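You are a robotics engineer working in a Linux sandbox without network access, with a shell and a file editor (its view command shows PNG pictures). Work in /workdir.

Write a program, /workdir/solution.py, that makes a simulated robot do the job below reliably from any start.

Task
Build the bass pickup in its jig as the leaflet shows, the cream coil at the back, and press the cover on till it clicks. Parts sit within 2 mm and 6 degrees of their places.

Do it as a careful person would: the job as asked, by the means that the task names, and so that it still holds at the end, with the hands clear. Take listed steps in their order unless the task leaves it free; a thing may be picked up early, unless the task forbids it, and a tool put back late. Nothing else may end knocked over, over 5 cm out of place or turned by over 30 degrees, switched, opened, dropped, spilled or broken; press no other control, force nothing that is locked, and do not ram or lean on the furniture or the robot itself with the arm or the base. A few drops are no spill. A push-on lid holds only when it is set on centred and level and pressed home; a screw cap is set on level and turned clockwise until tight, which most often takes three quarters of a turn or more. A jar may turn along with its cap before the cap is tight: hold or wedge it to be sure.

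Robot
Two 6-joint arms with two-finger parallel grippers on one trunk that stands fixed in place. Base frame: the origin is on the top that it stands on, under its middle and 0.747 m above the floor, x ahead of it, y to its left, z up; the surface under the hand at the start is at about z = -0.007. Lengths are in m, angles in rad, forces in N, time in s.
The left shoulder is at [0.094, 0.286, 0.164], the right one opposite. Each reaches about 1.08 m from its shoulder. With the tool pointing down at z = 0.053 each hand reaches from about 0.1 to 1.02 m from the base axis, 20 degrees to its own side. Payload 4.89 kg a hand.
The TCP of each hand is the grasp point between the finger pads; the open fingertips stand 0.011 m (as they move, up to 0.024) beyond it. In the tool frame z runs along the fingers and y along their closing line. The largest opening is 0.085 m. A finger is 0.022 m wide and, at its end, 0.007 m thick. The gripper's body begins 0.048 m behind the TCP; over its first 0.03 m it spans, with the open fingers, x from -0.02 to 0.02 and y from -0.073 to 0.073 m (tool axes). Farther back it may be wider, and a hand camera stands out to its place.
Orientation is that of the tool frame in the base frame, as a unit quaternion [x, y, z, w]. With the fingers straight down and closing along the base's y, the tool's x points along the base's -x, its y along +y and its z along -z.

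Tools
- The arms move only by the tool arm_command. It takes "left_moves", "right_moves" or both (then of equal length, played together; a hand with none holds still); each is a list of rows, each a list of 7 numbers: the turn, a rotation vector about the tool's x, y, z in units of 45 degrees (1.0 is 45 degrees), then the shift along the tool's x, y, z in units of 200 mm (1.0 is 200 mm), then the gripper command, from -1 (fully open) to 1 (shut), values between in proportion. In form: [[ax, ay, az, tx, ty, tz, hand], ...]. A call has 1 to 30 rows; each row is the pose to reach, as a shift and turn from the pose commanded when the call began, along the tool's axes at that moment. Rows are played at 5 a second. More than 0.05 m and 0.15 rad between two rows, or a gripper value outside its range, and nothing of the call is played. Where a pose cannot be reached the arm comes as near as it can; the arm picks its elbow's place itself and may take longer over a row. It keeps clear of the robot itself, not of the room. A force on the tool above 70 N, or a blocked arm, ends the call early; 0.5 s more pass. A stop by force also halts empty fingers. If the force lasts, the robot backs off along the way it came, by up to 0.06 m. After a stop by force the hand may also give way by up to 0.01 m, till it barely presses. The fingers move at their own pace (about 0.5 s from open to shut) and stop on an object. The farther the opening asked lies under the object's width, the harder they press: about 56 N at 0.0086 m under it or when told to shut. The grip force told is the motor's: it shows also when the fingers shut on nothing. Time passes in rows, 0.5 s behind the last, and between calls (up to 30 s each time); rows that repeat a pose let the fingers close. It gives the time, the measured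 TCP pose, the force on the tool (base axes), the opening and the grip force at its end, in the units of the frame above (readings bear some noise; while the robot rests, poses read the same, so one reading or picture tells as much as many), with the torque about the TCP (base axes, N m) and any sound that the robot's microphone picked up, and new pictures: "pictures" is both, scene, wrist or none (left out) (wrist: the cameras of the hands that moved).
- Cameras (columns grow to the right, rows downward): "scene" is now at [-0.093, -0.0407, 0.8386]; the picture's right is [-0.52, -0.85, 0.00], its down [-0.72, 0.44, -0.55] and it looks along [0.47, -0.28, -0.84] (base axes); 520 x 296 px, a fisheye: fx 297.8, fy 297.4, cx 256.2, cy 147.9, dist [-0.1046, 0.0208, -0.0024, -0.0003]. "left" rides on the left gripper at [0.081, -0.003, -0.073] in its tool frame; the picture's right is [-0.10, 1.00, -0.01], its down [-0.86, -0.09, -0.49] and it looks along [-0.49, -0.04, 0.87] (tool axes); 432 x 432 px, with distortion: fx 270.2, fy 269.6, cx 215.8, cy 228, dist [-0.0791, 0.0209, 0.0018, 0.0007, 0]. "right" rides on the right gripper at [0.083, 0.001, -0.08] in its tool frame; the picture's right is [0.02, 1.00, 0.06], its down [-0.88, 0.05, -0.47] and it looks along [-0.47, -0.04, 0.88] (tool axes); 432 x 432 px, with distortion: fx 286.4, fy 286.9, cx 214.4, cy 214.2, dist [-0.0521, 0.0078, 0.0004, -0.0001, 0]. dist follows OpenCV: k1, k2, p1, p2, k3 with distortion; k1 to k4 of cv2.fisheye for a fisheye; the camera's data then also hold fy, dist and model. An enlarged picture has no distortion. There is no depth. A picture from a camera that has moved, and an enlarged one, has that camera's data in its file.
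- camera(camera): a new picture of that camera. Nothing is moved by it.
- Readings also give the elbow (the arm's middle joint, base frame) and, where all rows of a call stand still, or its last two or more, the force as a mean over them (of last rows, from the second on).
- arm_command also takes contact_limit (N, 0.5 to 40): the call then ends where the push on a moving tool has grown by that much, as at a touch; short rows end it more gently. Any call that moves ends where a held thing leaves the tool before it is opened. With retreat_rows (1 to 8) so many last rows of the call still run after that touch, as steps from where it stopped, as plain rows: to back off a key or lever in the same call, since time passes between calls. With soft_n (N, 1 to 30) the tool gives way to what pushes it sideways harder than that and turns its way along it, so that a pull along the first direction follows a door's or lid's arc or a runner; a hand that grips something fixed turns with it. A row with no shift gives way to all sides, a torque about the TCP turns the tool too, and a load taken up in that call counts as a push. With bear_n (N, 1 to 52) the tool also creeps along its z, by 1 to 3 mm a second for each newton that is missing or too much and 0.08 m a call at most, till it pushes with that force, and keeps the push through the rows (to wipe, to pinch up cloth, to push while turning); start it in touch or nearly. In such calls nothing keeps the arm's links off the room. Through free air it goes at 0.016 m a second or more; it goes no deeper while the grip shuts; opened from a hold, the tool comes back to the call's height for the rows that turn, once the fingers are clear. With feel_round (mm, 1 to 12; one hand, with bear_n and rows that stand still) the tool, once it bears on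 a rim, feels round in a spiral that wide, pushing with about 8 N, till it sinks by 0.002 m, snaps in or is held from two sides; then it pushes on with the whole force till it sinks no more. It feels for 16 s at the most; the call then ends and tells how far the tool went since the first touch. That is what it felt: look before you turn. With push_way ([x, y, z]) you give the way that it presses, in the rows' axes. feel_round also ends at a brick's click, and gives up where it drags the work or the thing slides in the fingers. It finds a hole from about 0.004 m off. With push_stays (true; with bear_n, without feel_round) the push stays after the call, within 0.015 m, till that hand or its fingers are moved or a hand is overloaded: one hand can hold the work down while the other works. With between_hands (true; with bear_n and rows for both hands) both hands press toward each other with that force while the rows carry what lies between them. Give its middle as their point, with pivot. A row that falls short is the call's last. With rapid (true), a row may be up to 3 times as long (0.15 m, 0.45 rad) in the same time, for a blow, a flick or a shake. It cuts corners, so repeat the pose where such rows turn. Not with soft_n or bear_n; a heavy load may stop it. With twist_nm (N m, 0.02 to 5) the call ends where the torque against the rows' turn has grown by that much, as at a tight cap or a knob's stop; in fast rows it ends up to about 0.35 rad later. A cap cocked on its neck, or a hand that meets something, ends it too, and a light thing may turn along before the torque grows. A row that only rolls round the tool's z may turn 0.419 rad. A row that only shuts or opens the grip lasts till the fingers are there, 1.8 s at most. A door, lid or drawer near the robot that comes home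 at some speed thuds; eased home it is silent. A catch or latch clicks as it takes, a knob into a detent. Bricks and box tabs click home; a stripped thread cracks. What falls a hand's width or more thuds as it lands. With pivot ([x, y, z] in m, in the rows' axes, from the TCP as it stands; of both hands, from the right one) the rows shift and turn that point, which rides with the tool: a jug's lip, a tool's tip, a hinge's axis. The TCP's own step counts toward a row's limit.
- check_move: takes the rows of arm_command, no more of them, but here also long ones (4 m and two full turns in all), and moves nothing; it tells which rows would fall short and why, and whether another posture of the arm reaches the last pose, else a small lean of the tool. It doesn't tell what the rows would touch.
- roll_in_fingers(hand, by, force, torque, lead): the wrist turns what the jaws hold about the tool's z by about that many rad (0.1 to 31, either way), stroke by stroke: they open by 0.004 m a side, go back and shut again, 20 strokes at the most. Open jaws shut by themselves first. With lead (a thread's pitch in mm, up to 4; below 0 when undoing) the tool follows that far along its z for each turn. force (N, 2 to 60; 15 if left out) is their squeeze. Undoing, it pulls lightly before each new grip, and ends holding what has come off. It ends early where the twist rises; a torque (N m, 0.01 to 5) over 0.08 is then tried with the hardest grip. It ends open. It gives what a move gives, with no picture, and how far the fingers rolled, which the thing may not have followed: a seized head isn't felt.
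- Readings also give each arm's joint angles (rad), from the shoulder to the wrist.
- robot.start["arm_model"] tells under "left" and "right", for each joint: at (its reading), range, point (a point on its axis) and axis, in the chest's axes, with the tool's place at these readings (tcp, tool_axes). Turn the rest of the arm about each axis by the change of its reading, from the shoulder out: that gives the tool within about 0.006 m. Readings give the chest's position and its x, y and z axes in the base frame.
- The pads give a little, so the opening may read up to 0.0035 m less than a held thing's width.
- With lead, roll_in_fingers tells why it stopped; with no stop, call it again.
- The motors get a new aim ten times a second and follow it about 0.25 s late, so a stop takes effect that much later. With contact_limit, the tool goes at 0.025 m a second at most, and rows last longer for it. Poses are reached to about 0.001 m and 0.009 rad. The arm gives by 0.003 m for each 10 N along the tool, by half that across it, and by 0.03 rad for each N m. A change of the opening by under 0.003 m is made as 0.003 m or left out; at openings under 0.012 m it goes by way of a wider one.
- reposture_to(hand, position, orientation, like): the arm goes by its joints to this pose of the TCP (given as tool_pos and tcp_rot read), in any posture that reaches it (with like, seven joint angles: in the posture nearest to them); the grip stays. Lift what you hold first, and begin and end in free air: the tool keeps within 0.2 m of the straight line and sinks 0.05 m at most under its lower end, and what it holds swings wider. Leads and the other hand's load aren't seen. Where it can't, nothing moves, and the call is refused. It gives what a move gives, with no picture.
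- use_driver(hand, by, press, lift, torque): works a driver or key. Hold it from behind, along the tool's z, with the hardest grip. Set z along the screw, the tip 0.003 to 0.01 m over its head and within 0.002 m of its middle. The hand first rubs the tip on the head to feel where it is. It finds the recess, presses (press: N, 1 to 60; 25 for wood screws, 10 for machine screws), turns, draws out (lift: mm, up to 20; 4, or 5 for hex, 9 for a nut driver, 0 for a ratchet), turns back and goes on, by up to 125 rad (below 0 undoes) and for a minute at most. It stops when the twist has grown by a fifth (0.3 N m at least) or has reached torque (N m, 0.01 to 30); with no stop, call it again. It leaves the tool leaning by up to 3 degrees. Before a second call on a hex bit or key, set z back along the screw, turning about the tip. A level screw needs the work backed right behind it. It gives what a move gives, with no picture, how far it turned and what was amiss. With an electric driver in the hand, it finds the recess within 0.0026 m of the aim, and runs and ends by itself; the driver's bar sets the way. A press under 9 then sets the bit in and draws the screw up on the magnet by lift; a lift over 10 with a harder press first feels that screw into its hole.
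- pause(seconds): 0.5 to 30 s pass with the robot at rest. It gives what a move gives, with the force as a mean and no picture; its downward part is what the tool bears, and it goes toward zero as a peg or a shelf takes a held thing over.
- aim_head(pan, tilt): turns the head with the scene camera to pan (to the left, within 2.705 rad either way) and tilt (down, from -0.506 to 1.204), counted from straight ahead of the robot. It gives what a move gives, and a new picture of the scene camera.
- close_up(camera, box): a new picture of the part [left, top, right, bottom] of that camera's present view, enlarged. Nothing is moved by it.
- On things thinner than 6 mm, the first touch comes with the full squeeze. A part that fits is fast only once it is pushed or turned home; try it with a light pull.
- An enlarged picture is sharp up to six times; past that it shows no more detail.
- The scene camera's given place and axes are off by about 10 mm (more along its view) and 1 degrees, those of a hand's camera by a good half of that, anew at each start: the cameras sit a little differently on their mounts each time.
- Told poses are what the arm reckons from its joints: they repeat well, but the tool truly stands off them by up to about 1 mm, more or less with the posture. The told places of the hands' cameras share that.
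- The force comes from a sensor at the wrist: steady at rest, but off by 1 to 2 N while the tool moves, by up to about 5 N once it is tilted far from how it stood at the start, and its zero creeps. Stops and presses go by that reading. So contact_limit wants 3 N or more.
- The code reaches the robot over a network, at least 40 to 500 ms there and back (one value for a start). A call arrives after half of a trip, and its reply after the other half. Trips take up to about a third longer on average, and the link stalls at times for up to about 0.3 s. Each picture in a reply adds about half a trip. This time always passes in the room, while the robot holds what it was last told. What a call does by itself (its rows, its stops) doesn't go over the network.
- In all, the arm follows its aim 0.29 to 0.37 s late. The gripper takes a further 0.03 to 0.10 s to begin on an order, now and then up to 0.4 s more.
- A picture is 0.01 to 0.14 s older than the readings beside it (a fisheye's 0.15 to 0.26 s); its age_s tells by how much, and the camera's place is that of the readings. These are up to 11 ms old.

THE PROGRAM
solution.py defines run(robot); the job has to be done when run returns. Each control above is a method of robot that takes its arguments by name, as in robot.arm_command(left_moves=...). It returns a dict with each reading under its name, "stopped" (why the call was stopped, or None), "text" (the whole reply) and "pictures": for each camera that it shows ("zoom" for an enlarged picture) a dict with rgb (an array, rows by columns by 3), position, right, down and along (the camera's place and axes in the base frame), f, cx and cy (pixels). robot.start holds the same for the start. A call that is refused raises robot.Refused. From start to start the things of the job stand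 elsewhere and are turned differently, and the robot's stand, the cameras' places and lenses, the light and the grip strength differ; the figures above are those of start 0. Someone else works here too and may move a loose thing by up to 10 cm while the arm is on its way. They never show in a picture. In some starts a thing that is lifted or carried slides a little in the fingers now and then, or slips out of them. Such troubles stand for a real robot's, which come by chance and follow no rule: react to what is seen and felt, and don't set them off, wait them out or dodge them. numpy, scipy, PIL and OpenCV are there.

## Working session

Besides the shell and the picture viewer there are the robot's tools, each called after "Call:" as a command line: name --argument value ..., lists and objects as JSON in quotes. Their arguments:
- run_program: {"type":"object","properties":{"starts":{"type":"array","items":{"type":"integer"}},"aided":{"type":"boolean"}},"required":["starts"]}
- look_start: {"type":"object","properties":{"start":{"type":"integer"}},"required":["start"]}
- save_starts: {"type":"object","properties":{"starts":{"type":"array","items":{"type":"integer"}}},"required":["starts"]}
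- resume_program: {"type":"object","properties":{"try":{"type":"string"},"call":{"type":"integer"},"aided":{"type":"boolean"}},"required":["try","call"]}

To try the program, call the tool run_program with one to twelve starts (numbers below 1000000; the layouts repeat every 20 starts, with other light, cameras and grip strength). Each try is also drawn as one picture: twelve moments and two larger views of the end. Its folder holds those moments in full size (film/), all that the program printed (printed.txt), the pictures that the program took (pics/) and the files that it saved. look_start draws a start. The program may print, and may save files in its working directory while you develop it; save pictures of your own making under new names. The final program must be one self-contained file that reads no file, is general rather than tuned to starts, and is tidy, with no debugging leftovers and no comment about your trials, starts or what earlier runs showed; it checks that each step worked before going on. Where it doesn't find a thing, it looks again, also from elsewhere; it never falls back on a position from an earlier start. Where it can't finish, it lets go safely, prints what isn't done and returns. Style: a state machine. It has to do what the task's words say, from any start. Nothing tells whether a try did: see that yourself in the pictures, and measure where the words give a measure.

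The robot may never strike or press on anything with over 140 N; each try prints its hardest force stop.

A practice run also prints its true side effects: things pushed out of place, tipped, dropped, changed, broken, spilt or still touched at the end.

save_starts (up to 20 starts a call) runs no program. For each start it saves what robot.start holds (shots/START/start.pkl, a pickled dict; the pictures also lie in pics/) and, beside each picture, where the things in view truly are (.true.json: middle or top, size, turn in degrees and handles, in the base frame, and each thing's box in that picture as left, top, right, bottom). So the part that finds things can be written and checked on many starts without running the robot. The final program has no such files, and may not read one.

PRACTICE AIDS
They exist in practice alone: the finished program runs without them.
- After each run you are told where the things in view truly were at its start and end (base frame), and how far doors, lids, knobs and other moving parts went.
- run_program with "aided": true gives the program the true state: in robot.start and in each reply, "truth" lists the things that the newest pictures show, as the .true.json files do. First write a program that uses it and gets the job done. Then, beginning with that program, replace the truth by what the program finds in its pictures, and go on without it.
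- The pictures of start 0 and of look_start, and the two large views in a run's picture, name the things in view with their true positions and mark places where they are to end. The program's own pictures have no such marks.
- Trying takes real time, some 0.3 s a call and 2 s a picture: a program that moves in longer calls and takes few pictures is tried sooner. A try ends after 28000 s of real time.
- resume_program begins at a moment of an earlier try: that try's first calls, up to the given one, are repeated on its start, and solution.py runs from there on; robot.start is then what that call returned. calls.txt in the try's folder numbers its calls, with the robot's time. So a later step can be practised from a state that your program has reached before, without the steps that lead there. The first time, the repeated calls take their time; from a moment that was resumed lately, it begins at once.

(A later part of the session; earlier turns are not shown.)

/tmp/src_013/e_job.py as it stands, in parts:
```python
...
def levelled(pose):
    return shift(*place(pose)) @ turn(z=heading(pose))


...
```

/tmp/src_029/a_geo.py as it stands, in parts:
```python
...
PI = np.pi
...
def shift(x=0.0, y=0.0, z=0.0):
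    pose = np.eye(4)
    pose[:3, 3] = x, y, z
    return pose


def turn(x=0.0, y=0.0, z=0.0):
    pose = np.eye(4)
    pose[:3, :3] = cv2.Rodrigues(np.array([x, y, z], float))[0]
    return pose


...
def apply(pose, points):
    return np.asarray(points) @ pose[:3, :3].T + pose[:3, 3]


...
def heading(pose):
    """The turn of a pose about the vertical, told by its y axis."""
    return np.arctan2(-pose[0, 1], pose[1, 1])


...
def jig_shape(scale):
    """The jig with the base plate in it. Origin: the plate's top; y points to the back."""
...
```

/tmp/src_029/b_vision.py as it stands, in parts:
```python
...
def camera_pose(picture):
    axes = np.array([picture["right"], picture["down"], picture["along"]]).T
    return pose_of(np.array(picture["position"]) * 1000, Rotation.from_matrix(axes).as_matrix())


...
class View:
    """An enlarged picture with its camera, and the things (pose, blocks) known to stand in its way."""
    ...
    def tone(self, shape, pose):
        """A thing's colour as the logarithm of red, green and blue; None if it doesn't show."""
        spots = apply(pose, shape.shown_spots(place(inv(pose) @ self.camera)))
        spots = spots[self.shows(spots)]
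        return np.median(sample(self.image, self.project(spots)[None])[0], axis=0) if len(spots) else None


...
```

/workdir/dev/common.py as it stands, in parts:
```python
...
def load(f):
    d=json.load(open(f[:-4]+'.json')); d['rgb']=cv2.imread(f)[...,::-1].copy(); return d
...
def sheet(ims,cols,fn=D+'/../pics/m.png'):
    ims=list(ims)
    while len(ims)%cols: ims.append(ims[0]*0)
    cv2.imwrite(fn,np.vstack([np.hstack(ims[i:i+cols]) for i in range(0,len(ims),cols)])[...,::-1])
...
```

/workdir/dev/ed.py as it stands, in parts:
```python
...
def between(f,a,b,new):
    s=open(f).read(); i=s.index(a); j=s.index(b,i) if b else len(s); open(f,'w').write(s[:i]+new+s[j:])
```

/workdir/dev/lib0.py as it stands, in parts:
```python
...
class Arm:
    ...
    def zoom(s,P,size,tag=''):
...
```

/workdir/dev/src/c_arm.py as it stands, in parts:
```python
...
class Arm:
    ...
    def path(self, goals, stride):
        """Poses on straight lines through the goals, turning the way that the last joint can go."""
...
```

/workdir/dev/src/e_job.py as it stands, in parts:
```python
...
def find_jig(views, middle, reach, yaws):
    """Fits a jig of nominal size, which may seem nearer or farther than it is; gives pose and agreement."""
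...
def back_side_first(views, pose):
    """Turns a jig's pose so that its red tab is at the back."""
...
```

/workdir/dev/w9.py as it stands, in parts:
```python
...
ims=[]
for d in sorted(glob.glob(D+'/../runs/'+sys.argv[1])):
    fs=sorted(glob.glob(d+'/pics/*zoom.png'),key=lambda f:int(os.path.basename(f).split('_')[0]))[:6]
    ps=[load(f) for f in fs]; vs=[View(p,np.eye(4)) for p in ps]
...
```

View /workdir/pics/m.png

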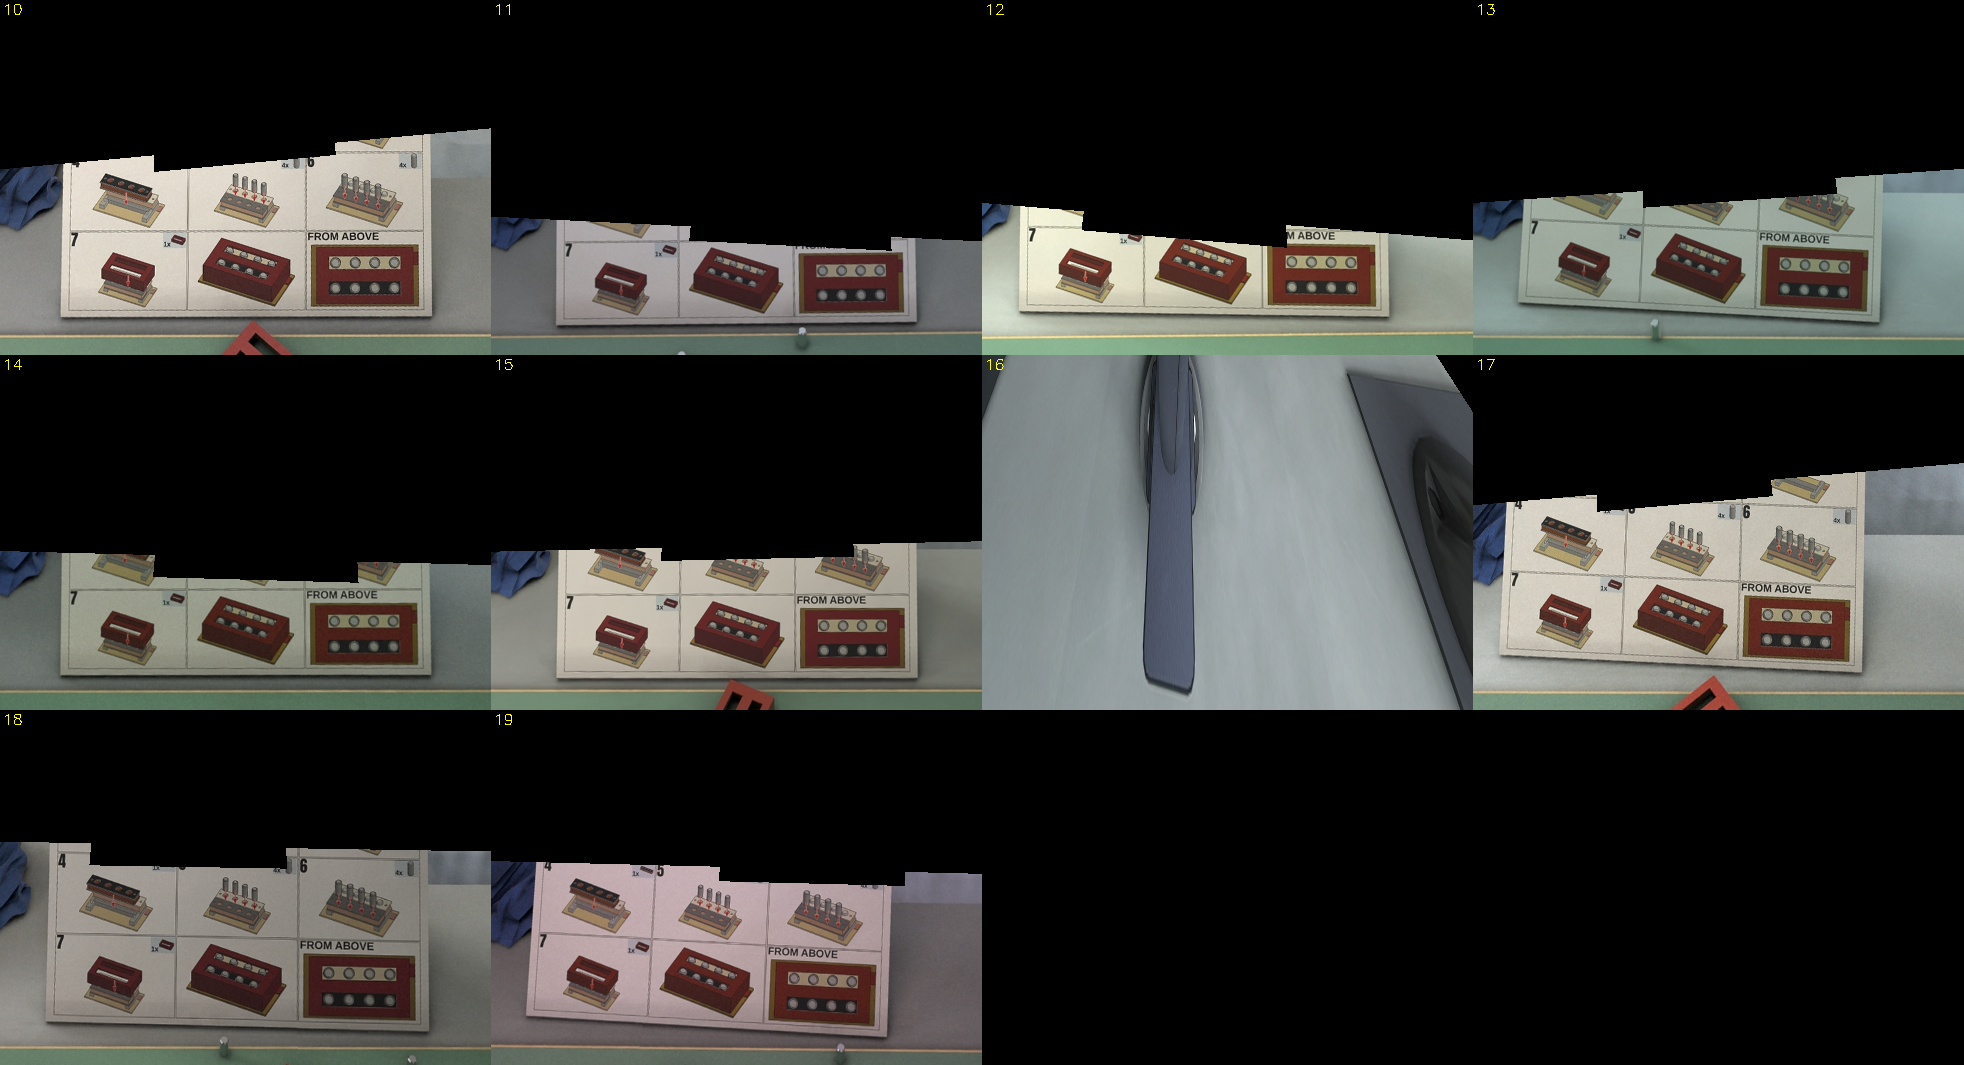

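```bash
cd /workdir/dev; cat ed.py; grep -n "def back_side_first" -A11 src/*.py
```

```text
import os
os.chdir(os.path.dirname(os.path.abspath(__file__))+'/src')
def sub(f,*pairs):
    s=open(f).read()
    for a,b in zip(pairs[::2],pairs[1::2]):
        assert s.count(a)==1,(f,a,s.count(a)); s=s.replace(a,b)
    open(f,'w').write(s)
def between(f,a,b,new):
    s=open(f).read(); i=s.index(a); j=s.index(b,i) if b else len(s); open(f,'w').write(s[:i]+new+s[j:])
src/e_job.py:16:def back_side_first(views, pose):
src/e_job.py-17-    """Turns a jig's pose so that its red tab is at the back."""
src/e_job.py-18-    shape = jig_shape(1.0)
src/e_job.py-19-
src/e_job.py-20-    def redness(option):
src/e_job.py-21-        tones = [view.tone(shape, option) for view in views]
src/e_job.py-22-        return sum(tone[0] - tone[1] for tone in tones if tone is not None)
src/e_job.py-23-
src/e_job.py-24-    return max(pose, pose @ turn(z=PI), key=redness)
src/e_job.py-25-
src/e_job.py-26-
src/e_job.py-27-def solve_mount(sights, rough, scale):
```

```bash
cd /workdir/dev; cat > /tmp/e.py <<'EOF'
from ed import *
between('e_job.py','def back_side_first','def solve_mount','''def back_side_first(views, pose):
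    """Turns a jig's pose so that its red tab is at the back. If no tab shows, the back is away from the robot."""
    shape = jig_shape(1.0)

    def evidence(option):
        tones = [view.tone(shape, option) for view in views]
        return max((tone[0] - tone[1] for tone in tones if tone is not None), default=0.2) + 0.1 * option[0, 1]

    return max(pose, pose @ turn(z=PI), key=evidence)


''')
EOF
PYTHONPATH=. python /tmp/e.py
cat > w10.py <<'EOF'
from common import *
out=[]
for d in sorted(glob.glob(D+'/../runs/'+sys.argv[1])):
    fs=sorted(glob.glob(d+'/pics/*zoom.png'),key=lambda f:int(os.path.basename(f).split('_')[0]))[:6]
    if len(fs)<6 or not os.path.exists(d+'/pics/000_scene.png'): continue
    vs=[View(load(f),np.eye(4)) for f in fs]
    r,m=find_jig(vs,np.array([300,0,20]),(280,400),np.arange(0,PI,.06)); r=back_side_first(vs,r)
    sh=jig_shape(1.0)
    red=[[float(t[0]-t[1]) for t in [v.tone(sh,o) for v in vs] if t is not None] for o in (r,r@turn(z=PI))]
    print(d.split('/')[-1].replace('start',''),round(np.degrees(heading(r))),round(m,2),round(max(red[0],default=0)-max(red[1],default=0),2),'OLDFLIP' if sum(red[0])<sum(red[1]) else '',end=' | ',flush=True)
EOF
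python w10.py '02[6-9]*'; python w10.py '03*'
cat > w11.py <<'EOF'
from common import *
ims=[]
for d in sorted(glob.glob(D+'/../runs/'+sys.argv[1]+'_*')):
    fs=sorted(glob.glob(d+'/pics/*zoom.png'),key=lambda f:int(os.path.basename(f).split('_')[0]))[:6]
    vs=[View(load(f),np.eye(4)) for f in fs]
    r,m=find_jig(vs,np.array([300,0,20]),(280,400),np.arange(0,PI,.06)); r=back_side_first(vs,r)
    L=levelled(r)@shift(0,205,-25.6)@turn(x=-0.45)
    u,w=np.meshgrid(np.arange(-250,250,1.1),np.arange(340,0,-1.1))
    P=apply(L,np.dstack([u,0*u,w]))
    p=load(sorted(glob.glob(d+'/pics/*_scene.png'))[1])
    K=np.array([[p['f'],0,p['cx']],[0,p['fy'],p['cy']],[0,0,1]])
    px=cv2.fisheye.projectPoints(apply(inv(camera_pose(p)),P).reshape(-1,1,3),np.zeros(3),np.zeros(3),K,np.array(p['dist'],float))[0].reshape(*u.shape,2).astype(np.float32)
    im=cv2.remap(p['rgb'],px[...,0],px[...,1],cv2.INTER_CUBIC)
    cv2.putText(im,d.split('start')[1],(2,14),0,.5,(255,255,0),1); ims.append(im)
sheet(ims,4)
EOF
python w11.py 031
```

```text
026_61 -85 0.78 0.46  | 026_69 -96 0.78 0.4  | 026_88 -97 0.82 0.47  | 027_120 -88 0.76 0.39  | 027_121 -85 0.75 0.48  | 027_122 -93 0.84 0.57  | 027_123 -98 0.77 0.45  | 027_124 -84 0.77 0.43  | 027_125 -84 0.8 0.51  | 027_126 -84 0.8 0.53  | 027_127 -96 0.82 0.48  | 027_128 -98 0.82 0.46  | 027_129 -97 0.76 0.47  | 029_121 -85 0.76 0.48  | 029_123 -98 0.76 0.46  | 029_124 -84 0.76 0.43  | 029_125 -84 0.79 0.51  | 029_80 -87 0.77 0.46  | 030_143 -97 0.78 0.5  | 030_145 -84 0.76 0.52  | 031_10 -97 0.79 0.45  | 031_11 -86 0.79 0.42  | 031_12 -84 0.78 0.62  | 031_13 -95 0.8 0.46  | 031_14 -88 0.79 0.51  | 031_15 -92 0.78 0.45  | 031_16 -86 0.8 0.48 OLDFLIP | 031_17 -96 0.78 0.51  | 031_18 -89 0.75 0.42  | 031_19 -88 0.75 0.4  | 
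```

View /workdir/pics/m.png

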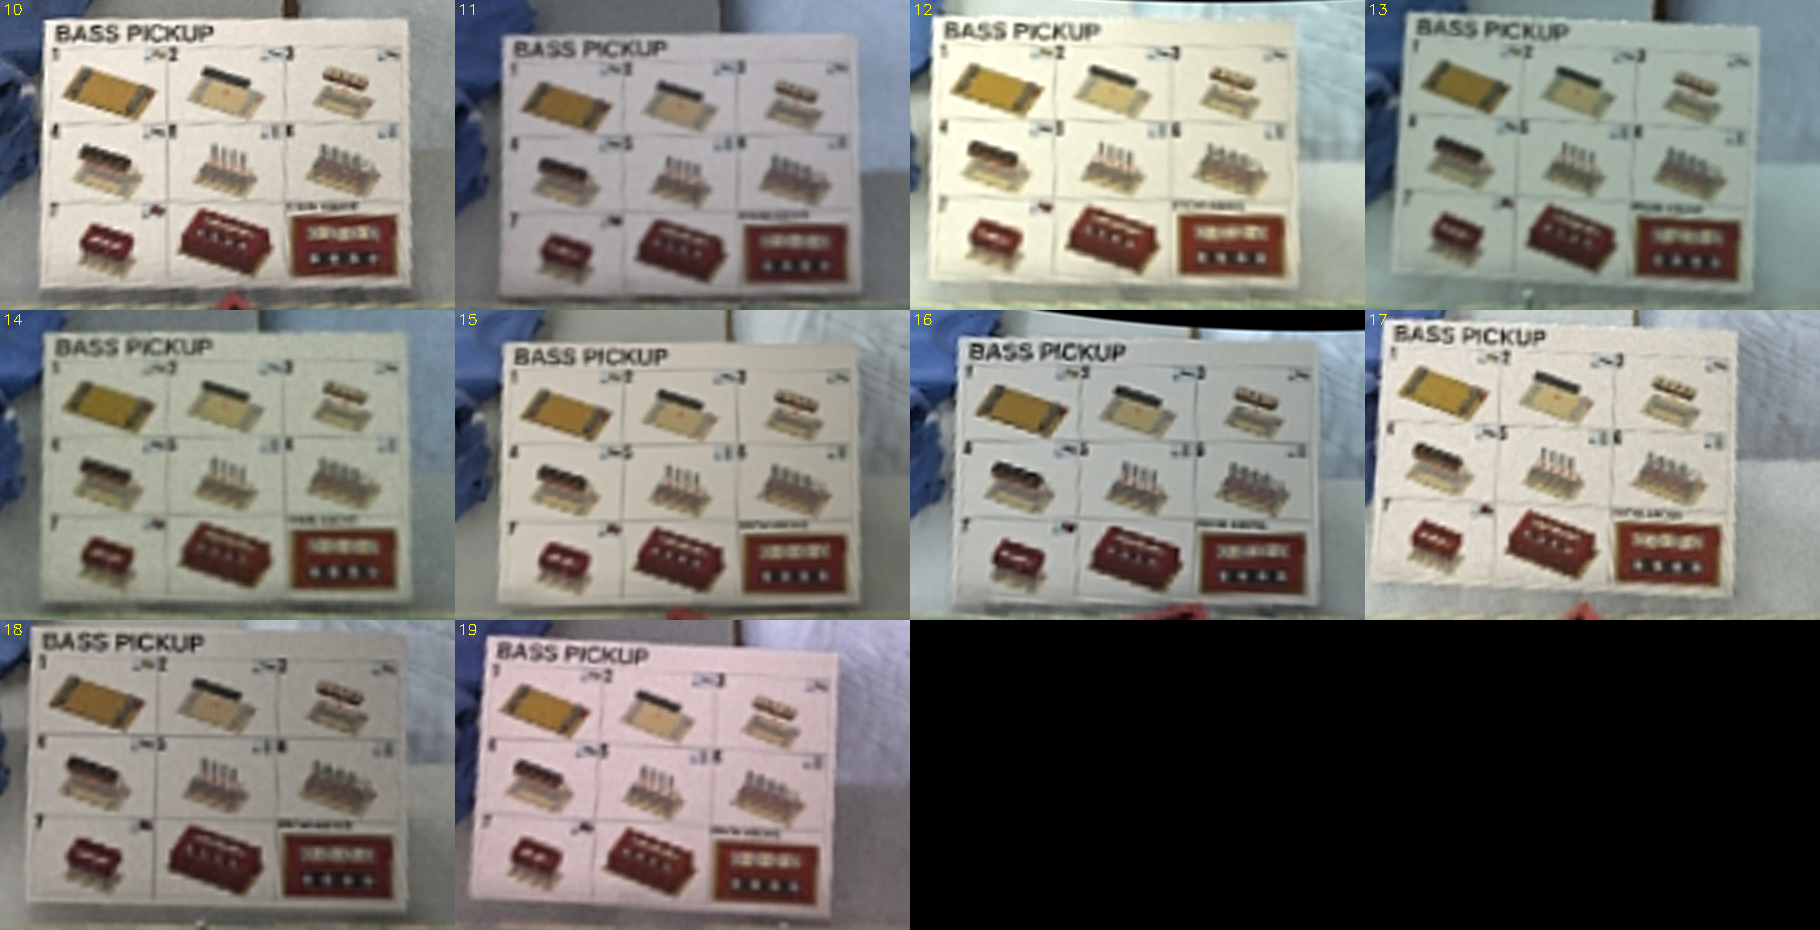

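```bash
cd /workdir/dev; cp -r src /tmp/src_032; python build.py; cat an.py; cat lg.sh
```

```text
1816 lines
import glob,re,os,sys,numpy as np
normal={('choose','locate'),('locate','grasp'),('grasp','carry'),('carry','insert'),('insert','verify'),('verify','accept'),('verify','press'),('press','accept'),('accept','choose'),('accept','review'),('review','choose'),('choose','finish'),('clear','find_bench'),('find_bench','choose'),('','clear')}
for d in sorted(glob.glob('../runs/%s*'%sys.argv[1])):
    st='';out=[];last=''; mf=0
    for l in open(d+'/dev.log'):
        w=l.split()
        if 'STATE' in l:
            if (st,w[2]) not in normal:
                k=w[3][:2]+(w[4]+w[7][0] if w[3]=='pole' else '') if len(w)>3 else ''
                out.append(('[%s] '%k if k!=last else '')+'%s:%s>%s'%(w[0],st[:3],w[2][:6])); last=k
            st=w[2]
        elif ' cmd ' in l:
            a=re.findall(r'\[(.*?)\]',l); e=np.array(a[1].split(),float); F=np.array(a[2].split(','),float)
            if 'stopped' not in l and 'bear_n' not in l and (np.linalg.norm(e[:3])>4.2 or np.linalg.norm(e[3:])>35): out.append('%s:SHORT(%.0f,%.0f)'%(w[0],np.linalg.norm(e[:3]),np.linalg.norm(e[3:])))
            if 'bear_n' not in l and np.linalg.norm(F)>5: out.append('%s:F%.0f'%(w[0],np.linalg.norm(F)))
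            if 'thud' in l: out.append(w[0]+':THUD')
            if 'feel_round' in l: out.append(w[0]+':FEEL')
        elif 'REFUSAL' in l or 'MISSING' in l or 'FAILED' in l: out.append(w[0]+':'+l.split()[1])
    print(os.path.basename(d)[4:].replace('start',''),' '.join(out))
awk -v a=$2 -v b=$3 '$1>=a && $1<=b' /workdir/runs/$1/dev.log | grep -vE "${4:-xxxx}" | sed -E "s/stopped in row.*(tool got|force|opened)/STOP/; s/ +/ /g; s/'contact_limit'/cl/" | cut -c1-170
```

Call:
run_program --starts '[16,30,31,32,33,34,35,37,38,39]'

```text
start 16: the program ran to its end; ended at 501 s after 349 calls; force stops 0; side effects: none; picture: runs/032_start16/film.png
truly, at the start (base frame, m): bar magnet middle [0.227, 0.262, 0.013], turned -86.0 degrees; cream coil middle [0.251, 0.178, 0.009], turned 179.0 degrees; black coil middle [0.354, 0.27, 0.009], turned -86.0 degrees; pole piece middle [0.39, -0.078, 0.015], turned 163.0 degrees; pole piece middle [0.448, -0.003, 0.015], turned -103.0 degrees; pole piece middle [0.399, -0.04, 0.015], turned 36.0 degrees; pickup cover middle [0.476, 0.053, 0.015], turned -69.0 degrees; pickup leaflet middle [0.628, 0.102, 0.123], turned -86.0 degrees; blue band t-shirt middle [0.715, 0.499, 0.032], its own corners (two of the hem, then the upper outer ends) [[0.698, 0.61, -0.008], [0.738, 0.484, -0.008], [0.585, 0.584, -0.008], [0.772, 0.575, -0.008]], the middle of its top edge [0.692, 0.371, -0.006], 13% lying open; pickup kit board middle [0.351, 0.084, 0.004], turned -86.0 degrees; pickup base plate middle [0.307, 0.081, 0.022], turned -86.0 degrees
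truly, at the end (base frame, m): cream coil middle [0.32, 0.082, 0.031], turned -87.0 degrees; black coil middle [0.296, 0.081, 0.031], turned -87.0 degrees; pole piece middle [0.298, 0.053, 0.029], turned -143.0 degrees; pole piece middle [0.321, 0.055, 0.029], turned -53.0 degrees; pole piece middle [0.295, 0.109, 0.029], turned -155.0 degrees; pole piece middle [0.296, 0.09, 0.029], turned -39.0 degrees; pole piece middle [0.319, 0.092, 0.029], turned 172.0 degrees; pole piece middle [0.297, 0.071, 0.029], turned 46.0 degrees; pole piece middle [0.32, 0.073, 0.029], turned 129.0 degrees; pole piece middle [0.318, 0.111, 0.029], turned 102.0 degrees; pickup cover middle [0.308, 0.082, 0.029], turned -86.0 degrees; pickup base plate middle [0.308, 0.082, 0.022], turned -86.0 degrees; pickup kit board middle [0.351, 0.084, 0.004], turned -86.0 degrees; pickup leaflet middle [0.628, 0.102, 0.123], turned -86.0 degrees
The pickup is built and its cover has clicked home.

start 30: the program ran to its end; ended at 623 s after 449 calls; force stops 0; side effects: none; picture: runs/032_start30/film.png
truly, at the start (base frame, m): bar magnet middle [0.167, 0.235, 0.014], turned -96.0 degrees; cream coil middle [0.152, 0.17, 0.011], turned -11.0 degrees; black coil middle [0.302, 0.167, 0.011], turned 170.0 degrees; pickup cover middle [0.364, 0.001, 0.016], turned -135.0 degrees; pickup leaflet middle [0.534, 0.012, 0.125], turned -96.0 degrees; pickup kit board middle [0.258, 0.041, 0.006], turned -96.0 degrees
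truly, at the end (base frame, m): cream coil middle [0.227, 0.045, 0.032], turned 84.0 degrees; black coil middle [0.204, 0.047, 0.032], turned -96.0 degrees; pole piece middle [0.226, 0.036, 0.03], turned 30.0 degrees; pole piece middle [0.228, 0.054, 0.03], turned -85.0 degrees; pole piece middle [0.207, 0.074, 0.03], turned 141.0 degrees; pole piece middle [0.205, 0.056, 0.03], turned 52.0 degrees; pole piece middle [0.201, 0.02, 0.03], turned -43.0 degrees; pole piece middle [0.203, 0.038, 0.03], turned 97.0 degrees; pole piece middle [0.224, 0.018, 0.03], turned -17.0 degrees; pole piece middle [0.23, 0.072, 0.03], turned 96.0 degrees; pickup cover middle [0.215, 0.046, 0.03], turned 84.0 degrees; pickup base plate middle [0.215, 0.046, 0.023], turned -96.0 degrees; pickup kit board middle [0.258, 0.041, 0.006], turned -96.0 degrees; pickup leaflet middle [0.534, 0.012, 0.125], turned -96.0 degrees
The pickup is built and its cover has clicked home.

start 31: the program ran to its end; ended at 660 s after 401 calls; force stops 0; side effects: none; picture: runs/032_start31/film.png
truly, at the start (base frame, m): bar magnet middle [0.241, 0.242, 0.02], turned 98.0 degrees; cream coil middle [0.274, 0.146, 0.016], turned 17.0 degrees; black coil middle [0.362, 0.245, 0.016], turned -86.0 degrees; pole piece middle [0.285, 0.217, 0.021], turned -169.0 degrees; pole piece middle [0.423, 0.163, 0.021], turned 113.0 degrees; pole piece middle [0.475, 0.122, 0.021], turned 23.0 degrees; pole piece middle [0.514, -0.007, 0.021], turned 62.0 degrees; pole piece middle [0.444, -0.055, 0.021], turned 73.0 degrees; pickup cover middle [0.432, 0.094, 0.021], turned 95.0 degrees; pickup leaflet middle [0.638, 0.076, 0.129], turned -86.0 degrees; blue band t-shirt middle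 [0.72, 0.474, 0.039], its own corners (two of the hem, then the upper outer ends) [[0.702, 0.585, -0.001], [0.744, 0.459, -0.002], [0.59, 0.557, -0.002], [0.777, 0.55, -0.002]], the middle of its top edge [0.699, 0.346, 0.0], 13% lying open; pickup kit board middle [0.361, 0.055, 0.011], turned -86.0 degrees; pickup base plate middle [0.317, 0.052, 0.029], turned -86.0 degrees
truly, at the end (base frame, m): cream coil middle [0.329, 0.053, 0.038], turned 95.0 degrees; black coil middle [0.305, 0.051, 0.038], turned -85.0 degrees; pole piece middle [0.326, 0.082, 0.036], turned -140.0 degrees; pole piece middle [0.329, 0.044, 0.036], turned 119.0 degrees; pole piece middle [0.305, 0.042, 0.036], turned -76.0 degrees; pole piece middle [0.307, 0.022, 0.036], turned 175.0 degrees; pole piece middle [0.303, 0.061, 0.036], turned 118.0 degrees; pole piece middle [0.328, 0.063, 0.036], turned 128.0 degrees; pole piece middle [0.302, 0.08, 0.036], turned 134.0 degrees; pole piece middle [0.331, 0.025, 0.036], turned -62.0 degrees; pickup cover middle [0.317, 0.052, 0.036], turned 95.0 degrees; pickup base plate middle [0.317, 0.052, 0.029], turned -86.0 degrees; pickup kit board middle [0.361, 0.055, 0.011], turned -86.0 degrees; pickup leaflet middle [0.638, 0.076, 0.129], turned -86.0 degrees
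The pickup is built and its cover has clicked home.

start 32: the program ran to its end; ended at 707 s after 417 calls; force stops 0; side effects: none; picture: runs/032_start32/film.png
truly, at the start (base frame, m): bar magnet middle [0.244, 0.113, 0.019], turned -83.0 degrees; cream coil middle [0.307, 0.12, 0.016], turned -83.0 degrees; black coil middle [0.317, 0.055, 0.016], turned -170.0 degrees; pole piece middle [0.223, -0.173, 0.01], turned 149.0 degrees; pole piece middle [0.487, -0.199, 0.021], turned 7.0 degrees; pole piece middle [0.438, -0.123, 0.021], turned 148.0 degrees; pole piece middle [0.233, -0.292, 0.01], turned -119.0 degrees; pole piece middle [0.27, -0.218, 0.021], turned 61.0 degrees; pole piece middle [0.275, -0.297, 0.021], turned -39.0 degrees; pole piece middle [0.295, -0.315, 0.021], turned -148.0 degrees; pole piece middle [0.206, -0.077, 0.002], turned 91.0 degrees; pickup cover middle [0.414, -0.055, 0.021], turned 107.0 degrees; pickup base plate middle [0.333, -0.061, 0.028], turned -83.0 degrees; pickup kit board middle [0.376, -0.055, 0.011], turned -83.0 degrees; pickup leaflet middle [0.656, 0.001, 0.13], turned -85.0 degrees
truly, at the end (base frame, m): bar magnet middle [0.334, -0.061, 0.026], turned -83.0 degrees; cream coil middle [0.345, -0.06, 0.037], turned -83.0 degrees; black coil middle [0.322, -0.062, 0.037], turned -83.0 degrees; pole piece middle [0.321, -0.053, 0.035], turned 131.0 degrees; pole piece middle [0.344, -0.051, 0.035], turned -29.0 degrees; pole piece middle [0.346, -0.069, 0.035], turned 109.0 degrees; pole piece middle [0.342, -0.032, 0.035], turned -139.0 degrees; pole piece middle [0.319, -0.035, 0.035], turned 40.0 degrees; pole piece middle [0.323, -0.072, 0.035], turned -65.0 degrees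; pole piece middle [0.348, -0.087, 0.035], turned -170.0 degrees; pole piece middle [0.325, -0.09, 0.035], turned -50.0 degrees; pickup cover middle [0.334, -0.061, 0.035], turned 97.0 degrees; pickup base plate middle [0.334, -0.061, 0.028], turned -83.0 degrees; pickup kit board middle [0.376, -0.056, 0.011], turned -83.0 degrees; pickup leaflet middle [0.656, 0.001, 0.13], turned -85.0 degrees
The pickup is built and its cover has clicked home.

start 33: the program ran to its end; ended at 453 s after 363 calls; force stops 0; side effects: none; picture: runs/032_start33/film.png
truly, at the start (base frame, m): bar magnet middle [0.219, 0.228, 0.017], turned -96.0 degrees; cream coil middle [0.282, 0.222, 0.014], turned -96.0 degrees; black coil middle [0.307, 0.147, 0.014], turned -2.0 degrees; pole piece middle [0.475, 0.085, 0.019], turned 135.0 degrees; pole piece middle [0.323, -0.092, 0.019], turned 36.0 degrees; pole piece middle [0.388, -0.133, 0.019], turned -161.0 degrees; pickup cover middle [0.367, -0.029, 0.019], turned 144.0 degrees; blue band t-shirt middle [0.738, 0.383, 0.037], its own corners (two of the hem, then the upper outer ends) [[0.74, 0.496, -0.003], [0.759, 0.364, -0.004], [0.625, 0.488, -0.003], [0.808, 0.449, -0.004]], the middle of its top edge [0.695, 0.261, -0.002], 13% lying open; pickup leaflet middle [0.602, 0.027, 0.128], turned -99.0 degrees
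truly, at the end (base frame, m): cream coil middle [0.28, 0.038, 0.035], turned -96.0 degrees; black coil middle [0.257, 0.039, 0.035], turned 84.0 degrees; pole piece middle [0.254, 0.012, 0.033], turned -141.0 degrees; pole piece middle [0.26, 0.067, 0.033], turned 96.0 degrees; pole piece middle [0.256, 0.031, 0.033], turned -173.0 degrees; pole piece middle [0.281, 0.047, 0.033], turned -107.0 degrees; pole piece middle [0.278, 0.01, 0.033], turned -43.0 degrees; pole piece middle [0.283, 0.065, 0.033], turned 141.0 degrees; pole piece middle [0.258, 0.049, 0.033], turned -180.0 degrees; pole piece middle [0.28, 0.028, 0.033], turned 30.0 degrees; pickup cover middle [0.269, 0.039, 0.033], turned -96.0 degrees; pickup base plate middle [0.269, 0.039, 0.026], turned -96.0 degrees; pickup kit board middle [0.312, 0.034, 0.009], turned -96.0 degrees; pickup leaflet middle [0.602, 0.027, 0.128], turned -99.0 degrees
The pickup is built and its cover has clicked home.

start 34: the program ran to its end; ended at 518 s after 383 calls; force stops 0; side effects: none; picture: runs/032_start34/film.png
truly, at the start (base frame, m): bar magnet middle [0.241, 0.182, 0.016], turned -89.0 degrees; cream coil middle [0.304, 0.183, 0.013], turned -89.0 degrees; black coil middle [0.399, 0.098, 0.013], turned -107.0 degrees; pole piece middle [0.258, -0.286, 0.018], turned -121.0 degrees; pole piece middle [0.372, -0.342, 0.007], turned 31.0 degrees; pole piece middle [0.323, -0.343, 0.007], turned 131.0 degrees; pickup cover middle [0.417, -0.005, 0.018], turned -166.0 degrees; pickup leaflet middle [0.634, 0.007, 0.127], turned -89.0 degrees; pickup kit board middle [0.356, 0.001, 0.008], turned -89.0 degrees; pickup base plate middle [0.313, 0.0, 0.025], turned -89.0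 degrees
truly, at the end (base frame, m): cream coil middle [0.325, 0.001, 0.034], turned -89.0 degrees; black coil middle [0.302, 0.0, 0.034], turned -89.0 degrees; pole piece middle [0.326, -0.026, 0.032], turned -31.0 degrees; pole piece middle [0.302, 0.009, 0.032], turned 125.0 degrees; pole piece middle [0.302, 0.028, 0.032], turned -10.0 degrees; pole piece middle [0.303, -0.009, 0.032], turned 139.0 degrees; pole piece middle [0.325, 0.01, 0.032], turned -98.0 degrees; pole piece middle [0.325, 0.028, 0.032], turned -146.0 degrees; pole piece middle [0.303, -0.028, 0.032], turned -122.0 degrees; pole piece middle [0.325, -0.008, 0.032], turned -135.0 degrees; pickup cover middle [0.313, 0.0, 0.032], turned -89.0 degrees; pickup base plate middle [0.313, 0.0, 0.025], turned -89.0 degrees; pickup kit board middle [0.356, 0.001, 0.008], turned -89.0 degrees; pickup leaflet middle [0.634, 0.007, 0.127], turned -89.0 degrees
The pickup is built and its cover has clicked home.

start 35: the program ran to its end; ended at 523 s after 386 calls; force stops 0; side effects: none; picture: runs/032_start35/film.png
truly, at the start (base frame, m): bar magnet middle [0.203, 0.225, 0.018], turned -91.0 degrees; cream coil middle [0.268, 0.224, 0.014], turned -91.0 degrees; black coil middle [0.332, 0.223, 0.014], turned -91.0 degrees; pole piece middle [0.433, 0.149, 0.02], turned -106.0 degrees; pole piece middle [0.317, -0.311, 0.008], turned -115.0 degrees; pickup cover middle [0.419, 0.032, 0.02], turned -25.0 degrees; pickup leaflet middle [0.592, 0.029, 0.128], turned -91.0 degrees; blue band t-shirt middle [0.711, 0.417, 0.037], its own corners (two of the hem, then the upper outer ends) [[0.704, 0.529, -0.003], [0.733, 0.4, -0.004], [0.589, 0.512, -0.003],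 [0.774, 0.488, -0.004]], the middle of its top edge [0.677, 0.292, -0.002], 13% lying open; pickup kit board middle [0.314, 0.034, 0.009], turned -91.0 degrees; pickup base plate middle [0.269, 0.035, 0.027], turned -91.0 degrees
truly, at the end (base frame, m): cream coil middle [0.282, 0.034, 0.036], turned -91.0 degrees; black coil middle [0.258, 0.035, 0.036], turned -91.0 degrees; pole piece middle [0.258, 0.006, 0.034], turned 178.0 degrees; pole piece middle [0.282, 0.025, 0.034], turned 36.0 degrees; pole piece middle [0.259, 0.063, 0.034], turned -29.0 degrees; pole piece middle [0.258, 0.025, 0.034], turned 123.0 degrees; pole piece middle [0.282, 0.063, 0.034], turned -32.0 degrees; pole piece middle [0.282, 0.043, 0.034], turned 78.0 degrees; pole piece middle [0.282, 0.005, 0.034], turned 92.0 degrees; pole piece middle [0.259, 0.044, 0.034], turned 12.0 degrees; pickup cover middle [0.27, 0.034, 0.034], turned -91.0 degrees; pickup base plate middle [0.27, 0.034, 0.027], turned -91.0 degrees; pickup kit board middle [0.314, 0.034, 0.009], turned -91.0 degrees; pickup leaflet middle [0.592, 0.029, 0.128], turned -91.0 degrees
The pickup is built and its cover has clicked home.

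start 37: the program ran to its end; ended at 613 s after 426 calls; force stops 0; side effects: none; picture: runs/032_start37/film.png
truly, at the start (base frame, m): bar magnet middle [0.164, 0.178, 0.019], turned 89.0 degrees; cream coil middle [0.118, 0.179, 0.015], turned 81.0 degrees; black coil middle [0.277, 0.169, 0.015], turned -97.0 degrees; pole piece middle [0.339, -0.145, 0.021], turned -169.0 degrees; pickup cover middle [0.357, -0.001, 0.021], turned 122.0 degrees; pickup leaflet middle [0.534, -0.003, 0.13], turned -99.0 degrees; blue band t-shirt middle [0.673, 0.331, 0.039], its own corners (two of the hem, then the upper outer ends) [[0.677, 0.444, -0.001], [0.694, 0.312, -0.002], [0.561, 0.438, -0.002], [0.744, 0.396, -0.002]], the middle of its top edge [0.628, 0.21, 0.0], 13% lying open
truly, at the end (base frame, m): cream coil middle [0.211, -0.009, 0.037], turned 83.0 degrees; black coil middle [0.188, -0.006, 0.037], turned -96.0 degrees; pole piece middle [0.214, 0.019, 0.035], turned -99.0 degrees; pole piece middle [0.19, 0.022, 0.035], turned -177.0 degrees; pole piece middle [0.212, 0.001, 0.035], turned -116.0 degrees; pole piece middle [0.184, -0.033, 0.035], turned -132.0 degrees; pole piece middle [0.186, -0.015, 0.035], turned -121.0 degrees; pole piece middle [0.188, 0.003, 0.035], turned 140.0 degrees; pole piece middle [0.21, -0.018, 0.035], turned -141.0 degrees; pole piece middle [0.208, -0.036, 0.035], turned 160.0 degrees; pickup cover middle [0.199, -0.007, 0.035], turned 83.0 degrees; pickup base plate middle [0.199, -0.007, 0.028], turned -97.0 degrees; pickup kit board middle [0.242, -0.012, 0.01], turned -97.0 degrees; pickup leaflet middle [0.534, -0.003, 0.13], turned -99.0 degrees
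The pickup is built and its cover has clicked home.

start 38: the program ran to its end; ended at 545 s after 420 calls; force stops 0; side effects: none; picture: runs/032_start38/film.png
truly, at the start (base frame, m): bar magnet middle [0.198, 0.121, 0.012], turned 91.0 degrees; cream coil middle [0.246, 0.06, 0.008], turned -74.0 degrees; black coil middle [0.319, 0.125, 0.008], turned -88.0 degrees; pole piece middle [0.442, -0.213, 0.014], turned 125.0 degrees; pole piece middle [0.454, -0.022, 0.014], turned -159.0 degrees; pickup cover middle [0.383, -0.091, 0.013], turned 159.0 degrees; blue band t-shirt middle [0.687, 0.352, 0.032], its own corners (two of the hem, then the upper outer ends) [[0.674, 0.463, -0.008], [0.711, 0.336, -0.008], [0.561, 0.44, -0.008], [0.747, 0.426, -0.008]], the middle of its top edge [0.661, 0.225, -0.006], 13% lying open; pickup leaflet middle [0.586, -0.035, 0.123], turned -89.0 degrees
truly, at the end (base frame, m): cream coil middle [0.281, -0.053, 0.029], turned -88.0 degrees; black coil middle [0.259, -0.054, 0.029], turned -88.0 degrees; pole piece middle [0.259, -0.045, 0.027], turned 23.0 degrees; pole piece middle [0.26, -0.081, 0.027], turned 15.0 degrees; pole piece middle [0.281, -0.026, 0.027], turned 67.0 degrees; pole piece middle [0.281, -0.044, 0.027], turned -162.0 degrees; pole piece middle [0.282, -0.062, 0.027], turned 16.0 degrees; pole piece middle [0.282, -0.08, 0.027], turned -165.0 degrees; pole piece middle [0.258, -0.028, 0.027], turned 146.0 degrees; pole piece middle [0.259, -0.063, 0.027], turned -79.0 degrees; pickup cover middle [0.27, -0.054, 0.027], turned 92.0 degrees; pickup base plate middle [0.27, -0.054, 0.021], turned -88.0 degrees; pickup kit board middle [0.311, -0.052, 0.004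], turned -88.0 degrees; pickup leaflet middle [0.586, -0.035, 0.123], turned -89.0 degrees
The pickup is built and its cover has clicked home.

start 39: the program ran to its end; ended at 1473 s after 859 calls; force stops 0; side effects: none; picture: runs/032_start39/film.png
truly, at the start (base frame, m): bar magnet middle [0.179, 0.25, 0.022], turned 90.0 degrees; cream coil middle [0.141, 0.214, 0.018], turned 91.0 degrees; black coil middle [0.234, 0.178, 0.018], turned -123.0 degrees; pole piece middle [0.448, -0.048, 0.024], turned -58.0 degrees; pickup cover middle [0.362, 0.116, 0.024], turned -174.0 degrees; pickup leaflet middle [0.583, 0.105, 0.132], turned -91.0 degrees; pickup kit board middle [0.298, 0.063, 0.013], turned -88.0 degrees; pickup base plate middle [0.254, 0.061, 0.031], turned -88.0 degrees
truly, at the end (base frame, m): cream coil middle [0.267, 0.062, 0.04], turned 92.0 degrees; black coil middle [0.243, 0.061, 0.04], turned -88.0 degrees; pole piece middle [0.244, 0.033, 0.038], turned -8.0 degrees; pole piece middle [0.266, 0.09, 0.038], turned -145.0 degrees; pole piece middle [0.268, 0.034, 0.038], turned 104.0 degrees; pole piece middle [0.242, 0.071, 0.038], turned -12.0 degrees; pole piece middle [0.243, 0.052, 0.038], turned -98.0 degrees; pole piece middle [0.267, 0.053, 0.038], turned 125.0 degrees; pole piece middle [0.266, 0.071, 0.038], turned 38.0 degrees; pole piece middle [0.242, 0.089, 0.038], turned 6.0 degrees; pickup cover middle [0.255, 0.062, 0.038], turned -88.0 degrees; pickup base plate middle [0.255, 0.062, 0.031], turned -88.0 degrees; pickup kit board middle [0.298, 0.063, 0.013], turned -88.0 degrees; pickup leaflet middle [0.583, 0.105, 0.132], turned -91.0 degrees
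The pickup is built and its cover has clicked home.
```

```bash
cd /workdir/dev; python an.py 032
```

```text
16 
30 [bl] 105:gra>pass_o 106:pas>survey 118:sur>choose [po1c] 151:loc>pass_o 151:pas>survey 162:sur>choose
31 [ma] 62:ins>carry [bl] 112:gra>pass_o 113:pas>survey 125:sur>choose [co] 362:car>droppe 364:dro>search 370:sea>grasp
32 [po4b] 339:gra>stand_ 353:sta>releas 356:rel>locate
33 [ma] 63:ins>insert 66:ins>insert 69:ins>insert
34 107:GRASP [bl] 110:gra>locate 116:loc>pass_o 116:pas>survey 127:sur>choose
35 
37 [ma] 63:ins>carry
38 [ma] 63:ins>insert
39 [po3c] 219:gra>pass_o 220:pas>survey 232:sur>choose 273:gra>pass_o 274:pas>survey 286:sur>choose [po2b] 378:loc>pass_o 378:pas>survey 389:sur>choose [po4b] 477:loc>pass_o 477:pas>choose 477:cho>survey 488:sur>choose 494:loc>pass_o 494:pas>choose 494:cho>search 500:sea>choose 506:loc>pass_o 506:pas>choose 506:cho>survey 517:sur>choose 525:loc>pass_o 525:pas>choose 525:cho>verify 533:pre>survey 545:sur>choose 574:review 574:review 574:review 574:review 574:review 574:review [po2c] 574:rev>verify [po3c] 578:cho>survey 590:sur>choose 599:loc>pass_o 599:pas>choose 599:loc>pass_o 599:pas>choose 599:loc>pass_o 599:pas>choose 599:cho>search 605:sea>choose 609:loc>locate 620:GRASP 622:gra>locate 628:loc>pass_o 628:pas>choose 628:cho>survey 639:sur>choose 639:loc>pass_o 639:pas>choose 639:cho>search 647:sea>verify [po4c] 651:cho>survey 663:sur>choose 663:cho>search 672:sea>survey 683:sur>choose 683:cho>verify [po1b] 694:cho>survey 706:sur>choose 715:loc>pass_o 715:pas>choose 715:cho>search 721:sea>choose 727:loc>pass_o 727:pas>choose 727:cho>survey 738:sur>choose 738:cho>verify [po2b] 745:cho>survey 757:sur>choose 757:cho>search 765:sea>verify [po3b] 769:cho>survey 781:sur>choose 781:loc>pass_o 781:pas>choose 781:cho>search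 789:sea>verify 803:GRASP [co] 806:gra>locate 812:loc>pass_o 812:pas>survey 823:sur>choose
```

```bash
cd /workdir/dev; sh lg.sh 032_start39 466 630 ' cmd |check' | head -120; cat ov.py
```

```text
467 STATE verify pole 3 of the black coil
470 jig [-0.46 -0.69 -0.21 -0.05 0.01 2. ] 0.56
471 VERIFY pole 3 of the black coil [ 0.04 -0.12 -0.06 1.14 1.06 -0. ] 0.79 True
471 STATE accept pole 3 of the black coil
471 STATE choose pole 4 of the black coil
471 STATE locate pole 4 of the black coil
472 plan left cost 0.23 gap 5 yaw -0.0 lean -0.0 refused 0
475 first [10.79 9.99 -7.75] False 0.23
477 first [-9.67 0.59 -1.31] True 0.3
477 STATE pass_over pole 4 of the black coil
477 STATE choose pole 4 of the black coil
477 STATE survey pole 4 of the black coil
488 seen cover [362.98 116.32 23.98] 5.97 True 0.81
488 seen pole [133.14 272.57 24.18] 0.0 True 0.38
488 STATE choose pole 4 of the black coil
488 STATE locate pole 4 of the black coil
491 plan right cost 0.01 gap 5 yaw 75.0 lean -0.0 refused 0
494 first [ 6.04 4.36 -16.85] True 0.31
494 STATE pass_over pole 4 of the black coil
494 STATE choose pole 4 of the black coil
494 STATE search pole 4 of the black coil
500 FALLEN [ 46.52 -16.22 3.5 ] [-0.01 -1. 0. ] 0.36
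500 swept [253.97 61.74 25.93] [240.95 13.05 31.82] 0.53
500 STATE choose pole 4 of the black coil
500 STATE locate pole 4 of the black coil
501 plan right cost 7.0 gap 5 yaw 91.61 lean 0.0 refused 0
504 first [-17.04 -9.81 -12.29] True 0.35
506 first [ -9.08 -10.77 -11.38] True 0.28
506 STATE pass_over pole 4 of the black coil
506 STATE choose pole 4 of the black coil
506 STATE survey pole 4 of the black coil
517 seen cover [362.55 116.02 23.99] 5.94 True 0.81
517 seen pole [213.97 3.84 16.43] 91.79 False 0.4
517 STATE choose pole 4 of the black coil
517 STATE locate pole 4 of the black coil
520 plan right cost 17.26 gap 5 yaw 1.79 lean -0.52 refused 0
523 first [-1.51 0.14 -0. ] False 0.32
525 first [ 1.83 24.45 7.23] False 0.31
525 STATE pass_over pole 4 of the black coil
525 STATE choose pole 4 of the black coil
525 STATE verify pole 4 of the black coil
528 jig [-0.16 0.15 0. -0.03 -0.02 0.38] 0.48
529 VERIFY pole 4 of the black coil [ 0.01 -0.02 -1.42 0.1 0. -0. ] 0.45 False
529 STATE press pole 4 of the black coil
532 felt -3.19
532 PRESSED -3.19 False
533 STATE survey pole 4 of the black coil
545 seen cover [362.78 116.36 23.98] 5.95 True 0.81
545 seen pole [ 214.37 -265.47 12.09] -0.0 True 0.33
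545 STATE choose pole 4 of the black coil
545 STATE locate pole 4 of the black coil
548 plan left cost 0.24 gap 5 yaw -135.0 lean 0.0 refused 0
551 first [-0.01 0.01 -1.73] True 1.04
551 STATE grasp pole 4 of the black coil
552 plan left cost 1.43 gap 5 yaw -135.0 lean -0.0 refused 0
554 tri -1.01 0.86 0.7
554 second [ 214.94 -264.94 12.09] moved [0.59 0.52 1.73] foot -12.09 uv [314.23 -49.11] 1.12
558 STATE carry pole 4 of the black coil
560 hold still [ 0.04 -0.21 -0. -0.38 0.85 -0. ] 0.76 free [ 0.52 -0.21 -0.64 -1.25 9.7 -0. ] 0.77
561 jig [-0.63 -0.65 -0.21 -0.03 -0.02 1.95] 0.59
563 STATE insert pole 4 of the black coil
565 inserted [-0.06 0.02 5.26] 
567 STATE verify pole 4 of the black coil
570 jig [-0.57 -0.81 -0.21 0. -0.03 2.67] 0.56
571 VERIFY pole 4 of the black coil [ 0.03 -0.21 -0.44 2.12 0.9 -0. ] 0.79 True
571 STATE accept pole 4 of the black coil
571 STATE review cover
574 review True [0.85 0.75 0.61] 
574 review False [0.72 0.49 0.39] MISSING
574 review False [0.8 0.58 0.51] MISSING
574 review False [0.82 0.62 0.55] MISSING
574 review False [0.67 0.43 0.33] MISSING
574 review False [0.55 0.32 0.24] MISSING
574 review False [0.73 0.53 0.46] MISSING
574 review True [0.75 0.56 0.49] 
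574 STATE verify pole 2 of the cream coil
577 jig [-0.09 -0.49 -0.21 -0.02 0.04 2.86] 0.51
578 VERIFY pole 2 of the cream coil [ 0.01 0.19 -0.31 -1.94 0.4 0. ] 0.74 True
578 STATE accept pole 2 of the cream coil
578 STATE choose pole 3 of the cream coil
578 STATE survey pole 3 of the cream coil
590 seen cover [362.96 116.28 23.98] 5.94 True 0.81
590 seen pole [270.92 106.9 30.79] 2.13 False 0.47
590 seen pole [541.58 -17.64 12.09] 0.0 True 0.33
590 seen pole [506.33 -39.77 12.09] -0.0 True 0.33
590 STATE choose pole 3 of the cream coil
590 STATE locate pole 3 of the cream coil
594 plan right cost 9.08 gap 5 yaw 75.5 lean 0.0 refused 0
597 first [-5.98 -8.74 20.44] False 0.32
599 first [ -7.33 -10.03 20.45] False 0.37
599 STATE pass_over pole 3 of the cream coil
599 STATE choose pole 3 of the cream coil
599 STATE locate pole 3 of the cream coil
599 STATE pass_over pole 3 of the cream coil
599 STATE choose pole 3 of the cream coil
599 STATE locate pole 3 of the cream coil
599 STATE pass_over pole 3 of the cream coil
599 STATE choose pole 3 of the cream coil
599 STATE search pole 3 of the cream coil
605 FALLEN [-18.12 40.89 -4.08] [-1. -0.01 0. ] 0.3
605 swept [254.18 61.39 25.93] [240.92 12.82 31.82] 0.59
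605 STATE choose pole 3 of the cream coil
605 STATE locate pole 3 of the cream coil
606 plan right cost 9.67 gap 5 yaw 91.3 lean 0.0 refused 0
609 first [23.76 13. 22.95] True 0.63
609 STATE locate pole 3 of the cream coil
610 plan right cost 0.02 gap 5 yaw 45.0 lean -0.0 refused 0
613 first [-26.17 -11.25 -23.98] False 0.45
615 first [-0.77 -2.52 -3.54] False 0.62
615 STATE grasp pole 3 of the cream coil
616 plan right cost 2.04 gap 5 yaw 2.02 lean -0.0 refused 0
618 tri -3.64 0.65 0.35
618 second [265.24 24.36 47.59] moved [ 1.32 1.06 -3.64] foot 31.16 uv [36.08 9.01] 0.66
620 GRASP FAILED
622 STATE locate pole 3 of the cream coil
623 plan right cost 11.87 gap 5 yaw 92.16 lean -0.0 refused 0
626 first [-10.33 -9.82 -16.8 ] False 0.28
628 first [ 15. -13.73 -15.77] False 0.44
628 STATE pass_over pole 3 of the cream coil
628 STATE choose pole 3 of the cream coil
from common import *
# ov.py run cols size call[,call..] | tag
def shape_of(e):
    s=e['scale']; k=e['shape']
    if not isinstance(k,str): sh=jig_shape(s); sh.edges,sh.blocks=k; return sh
    return {'jig':jig_shape,'magnet':magnet_shape,'pole':Pole,'cover':cover_shape}.get(k,coil_shape)(s)
def tile(e,size,field=None,dots=True): return overlay(view_of(e),shape_of(e),e['pose'],size,field,'%s %d %s %.2f'%(e['run'].split('start')[1],e['call'],e['tag'],e['mark']),dots)
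if __name__=='__main__':
    F=fits(D+'/../runs/'+sys.argv[1]); sel=sys.argv[4].split(',')
    sheet([tile(e,int(sys.argv[3])) for e in F if str(e['call']) in sel or e['tag'] in sel],int(sys.argv[2]))
```

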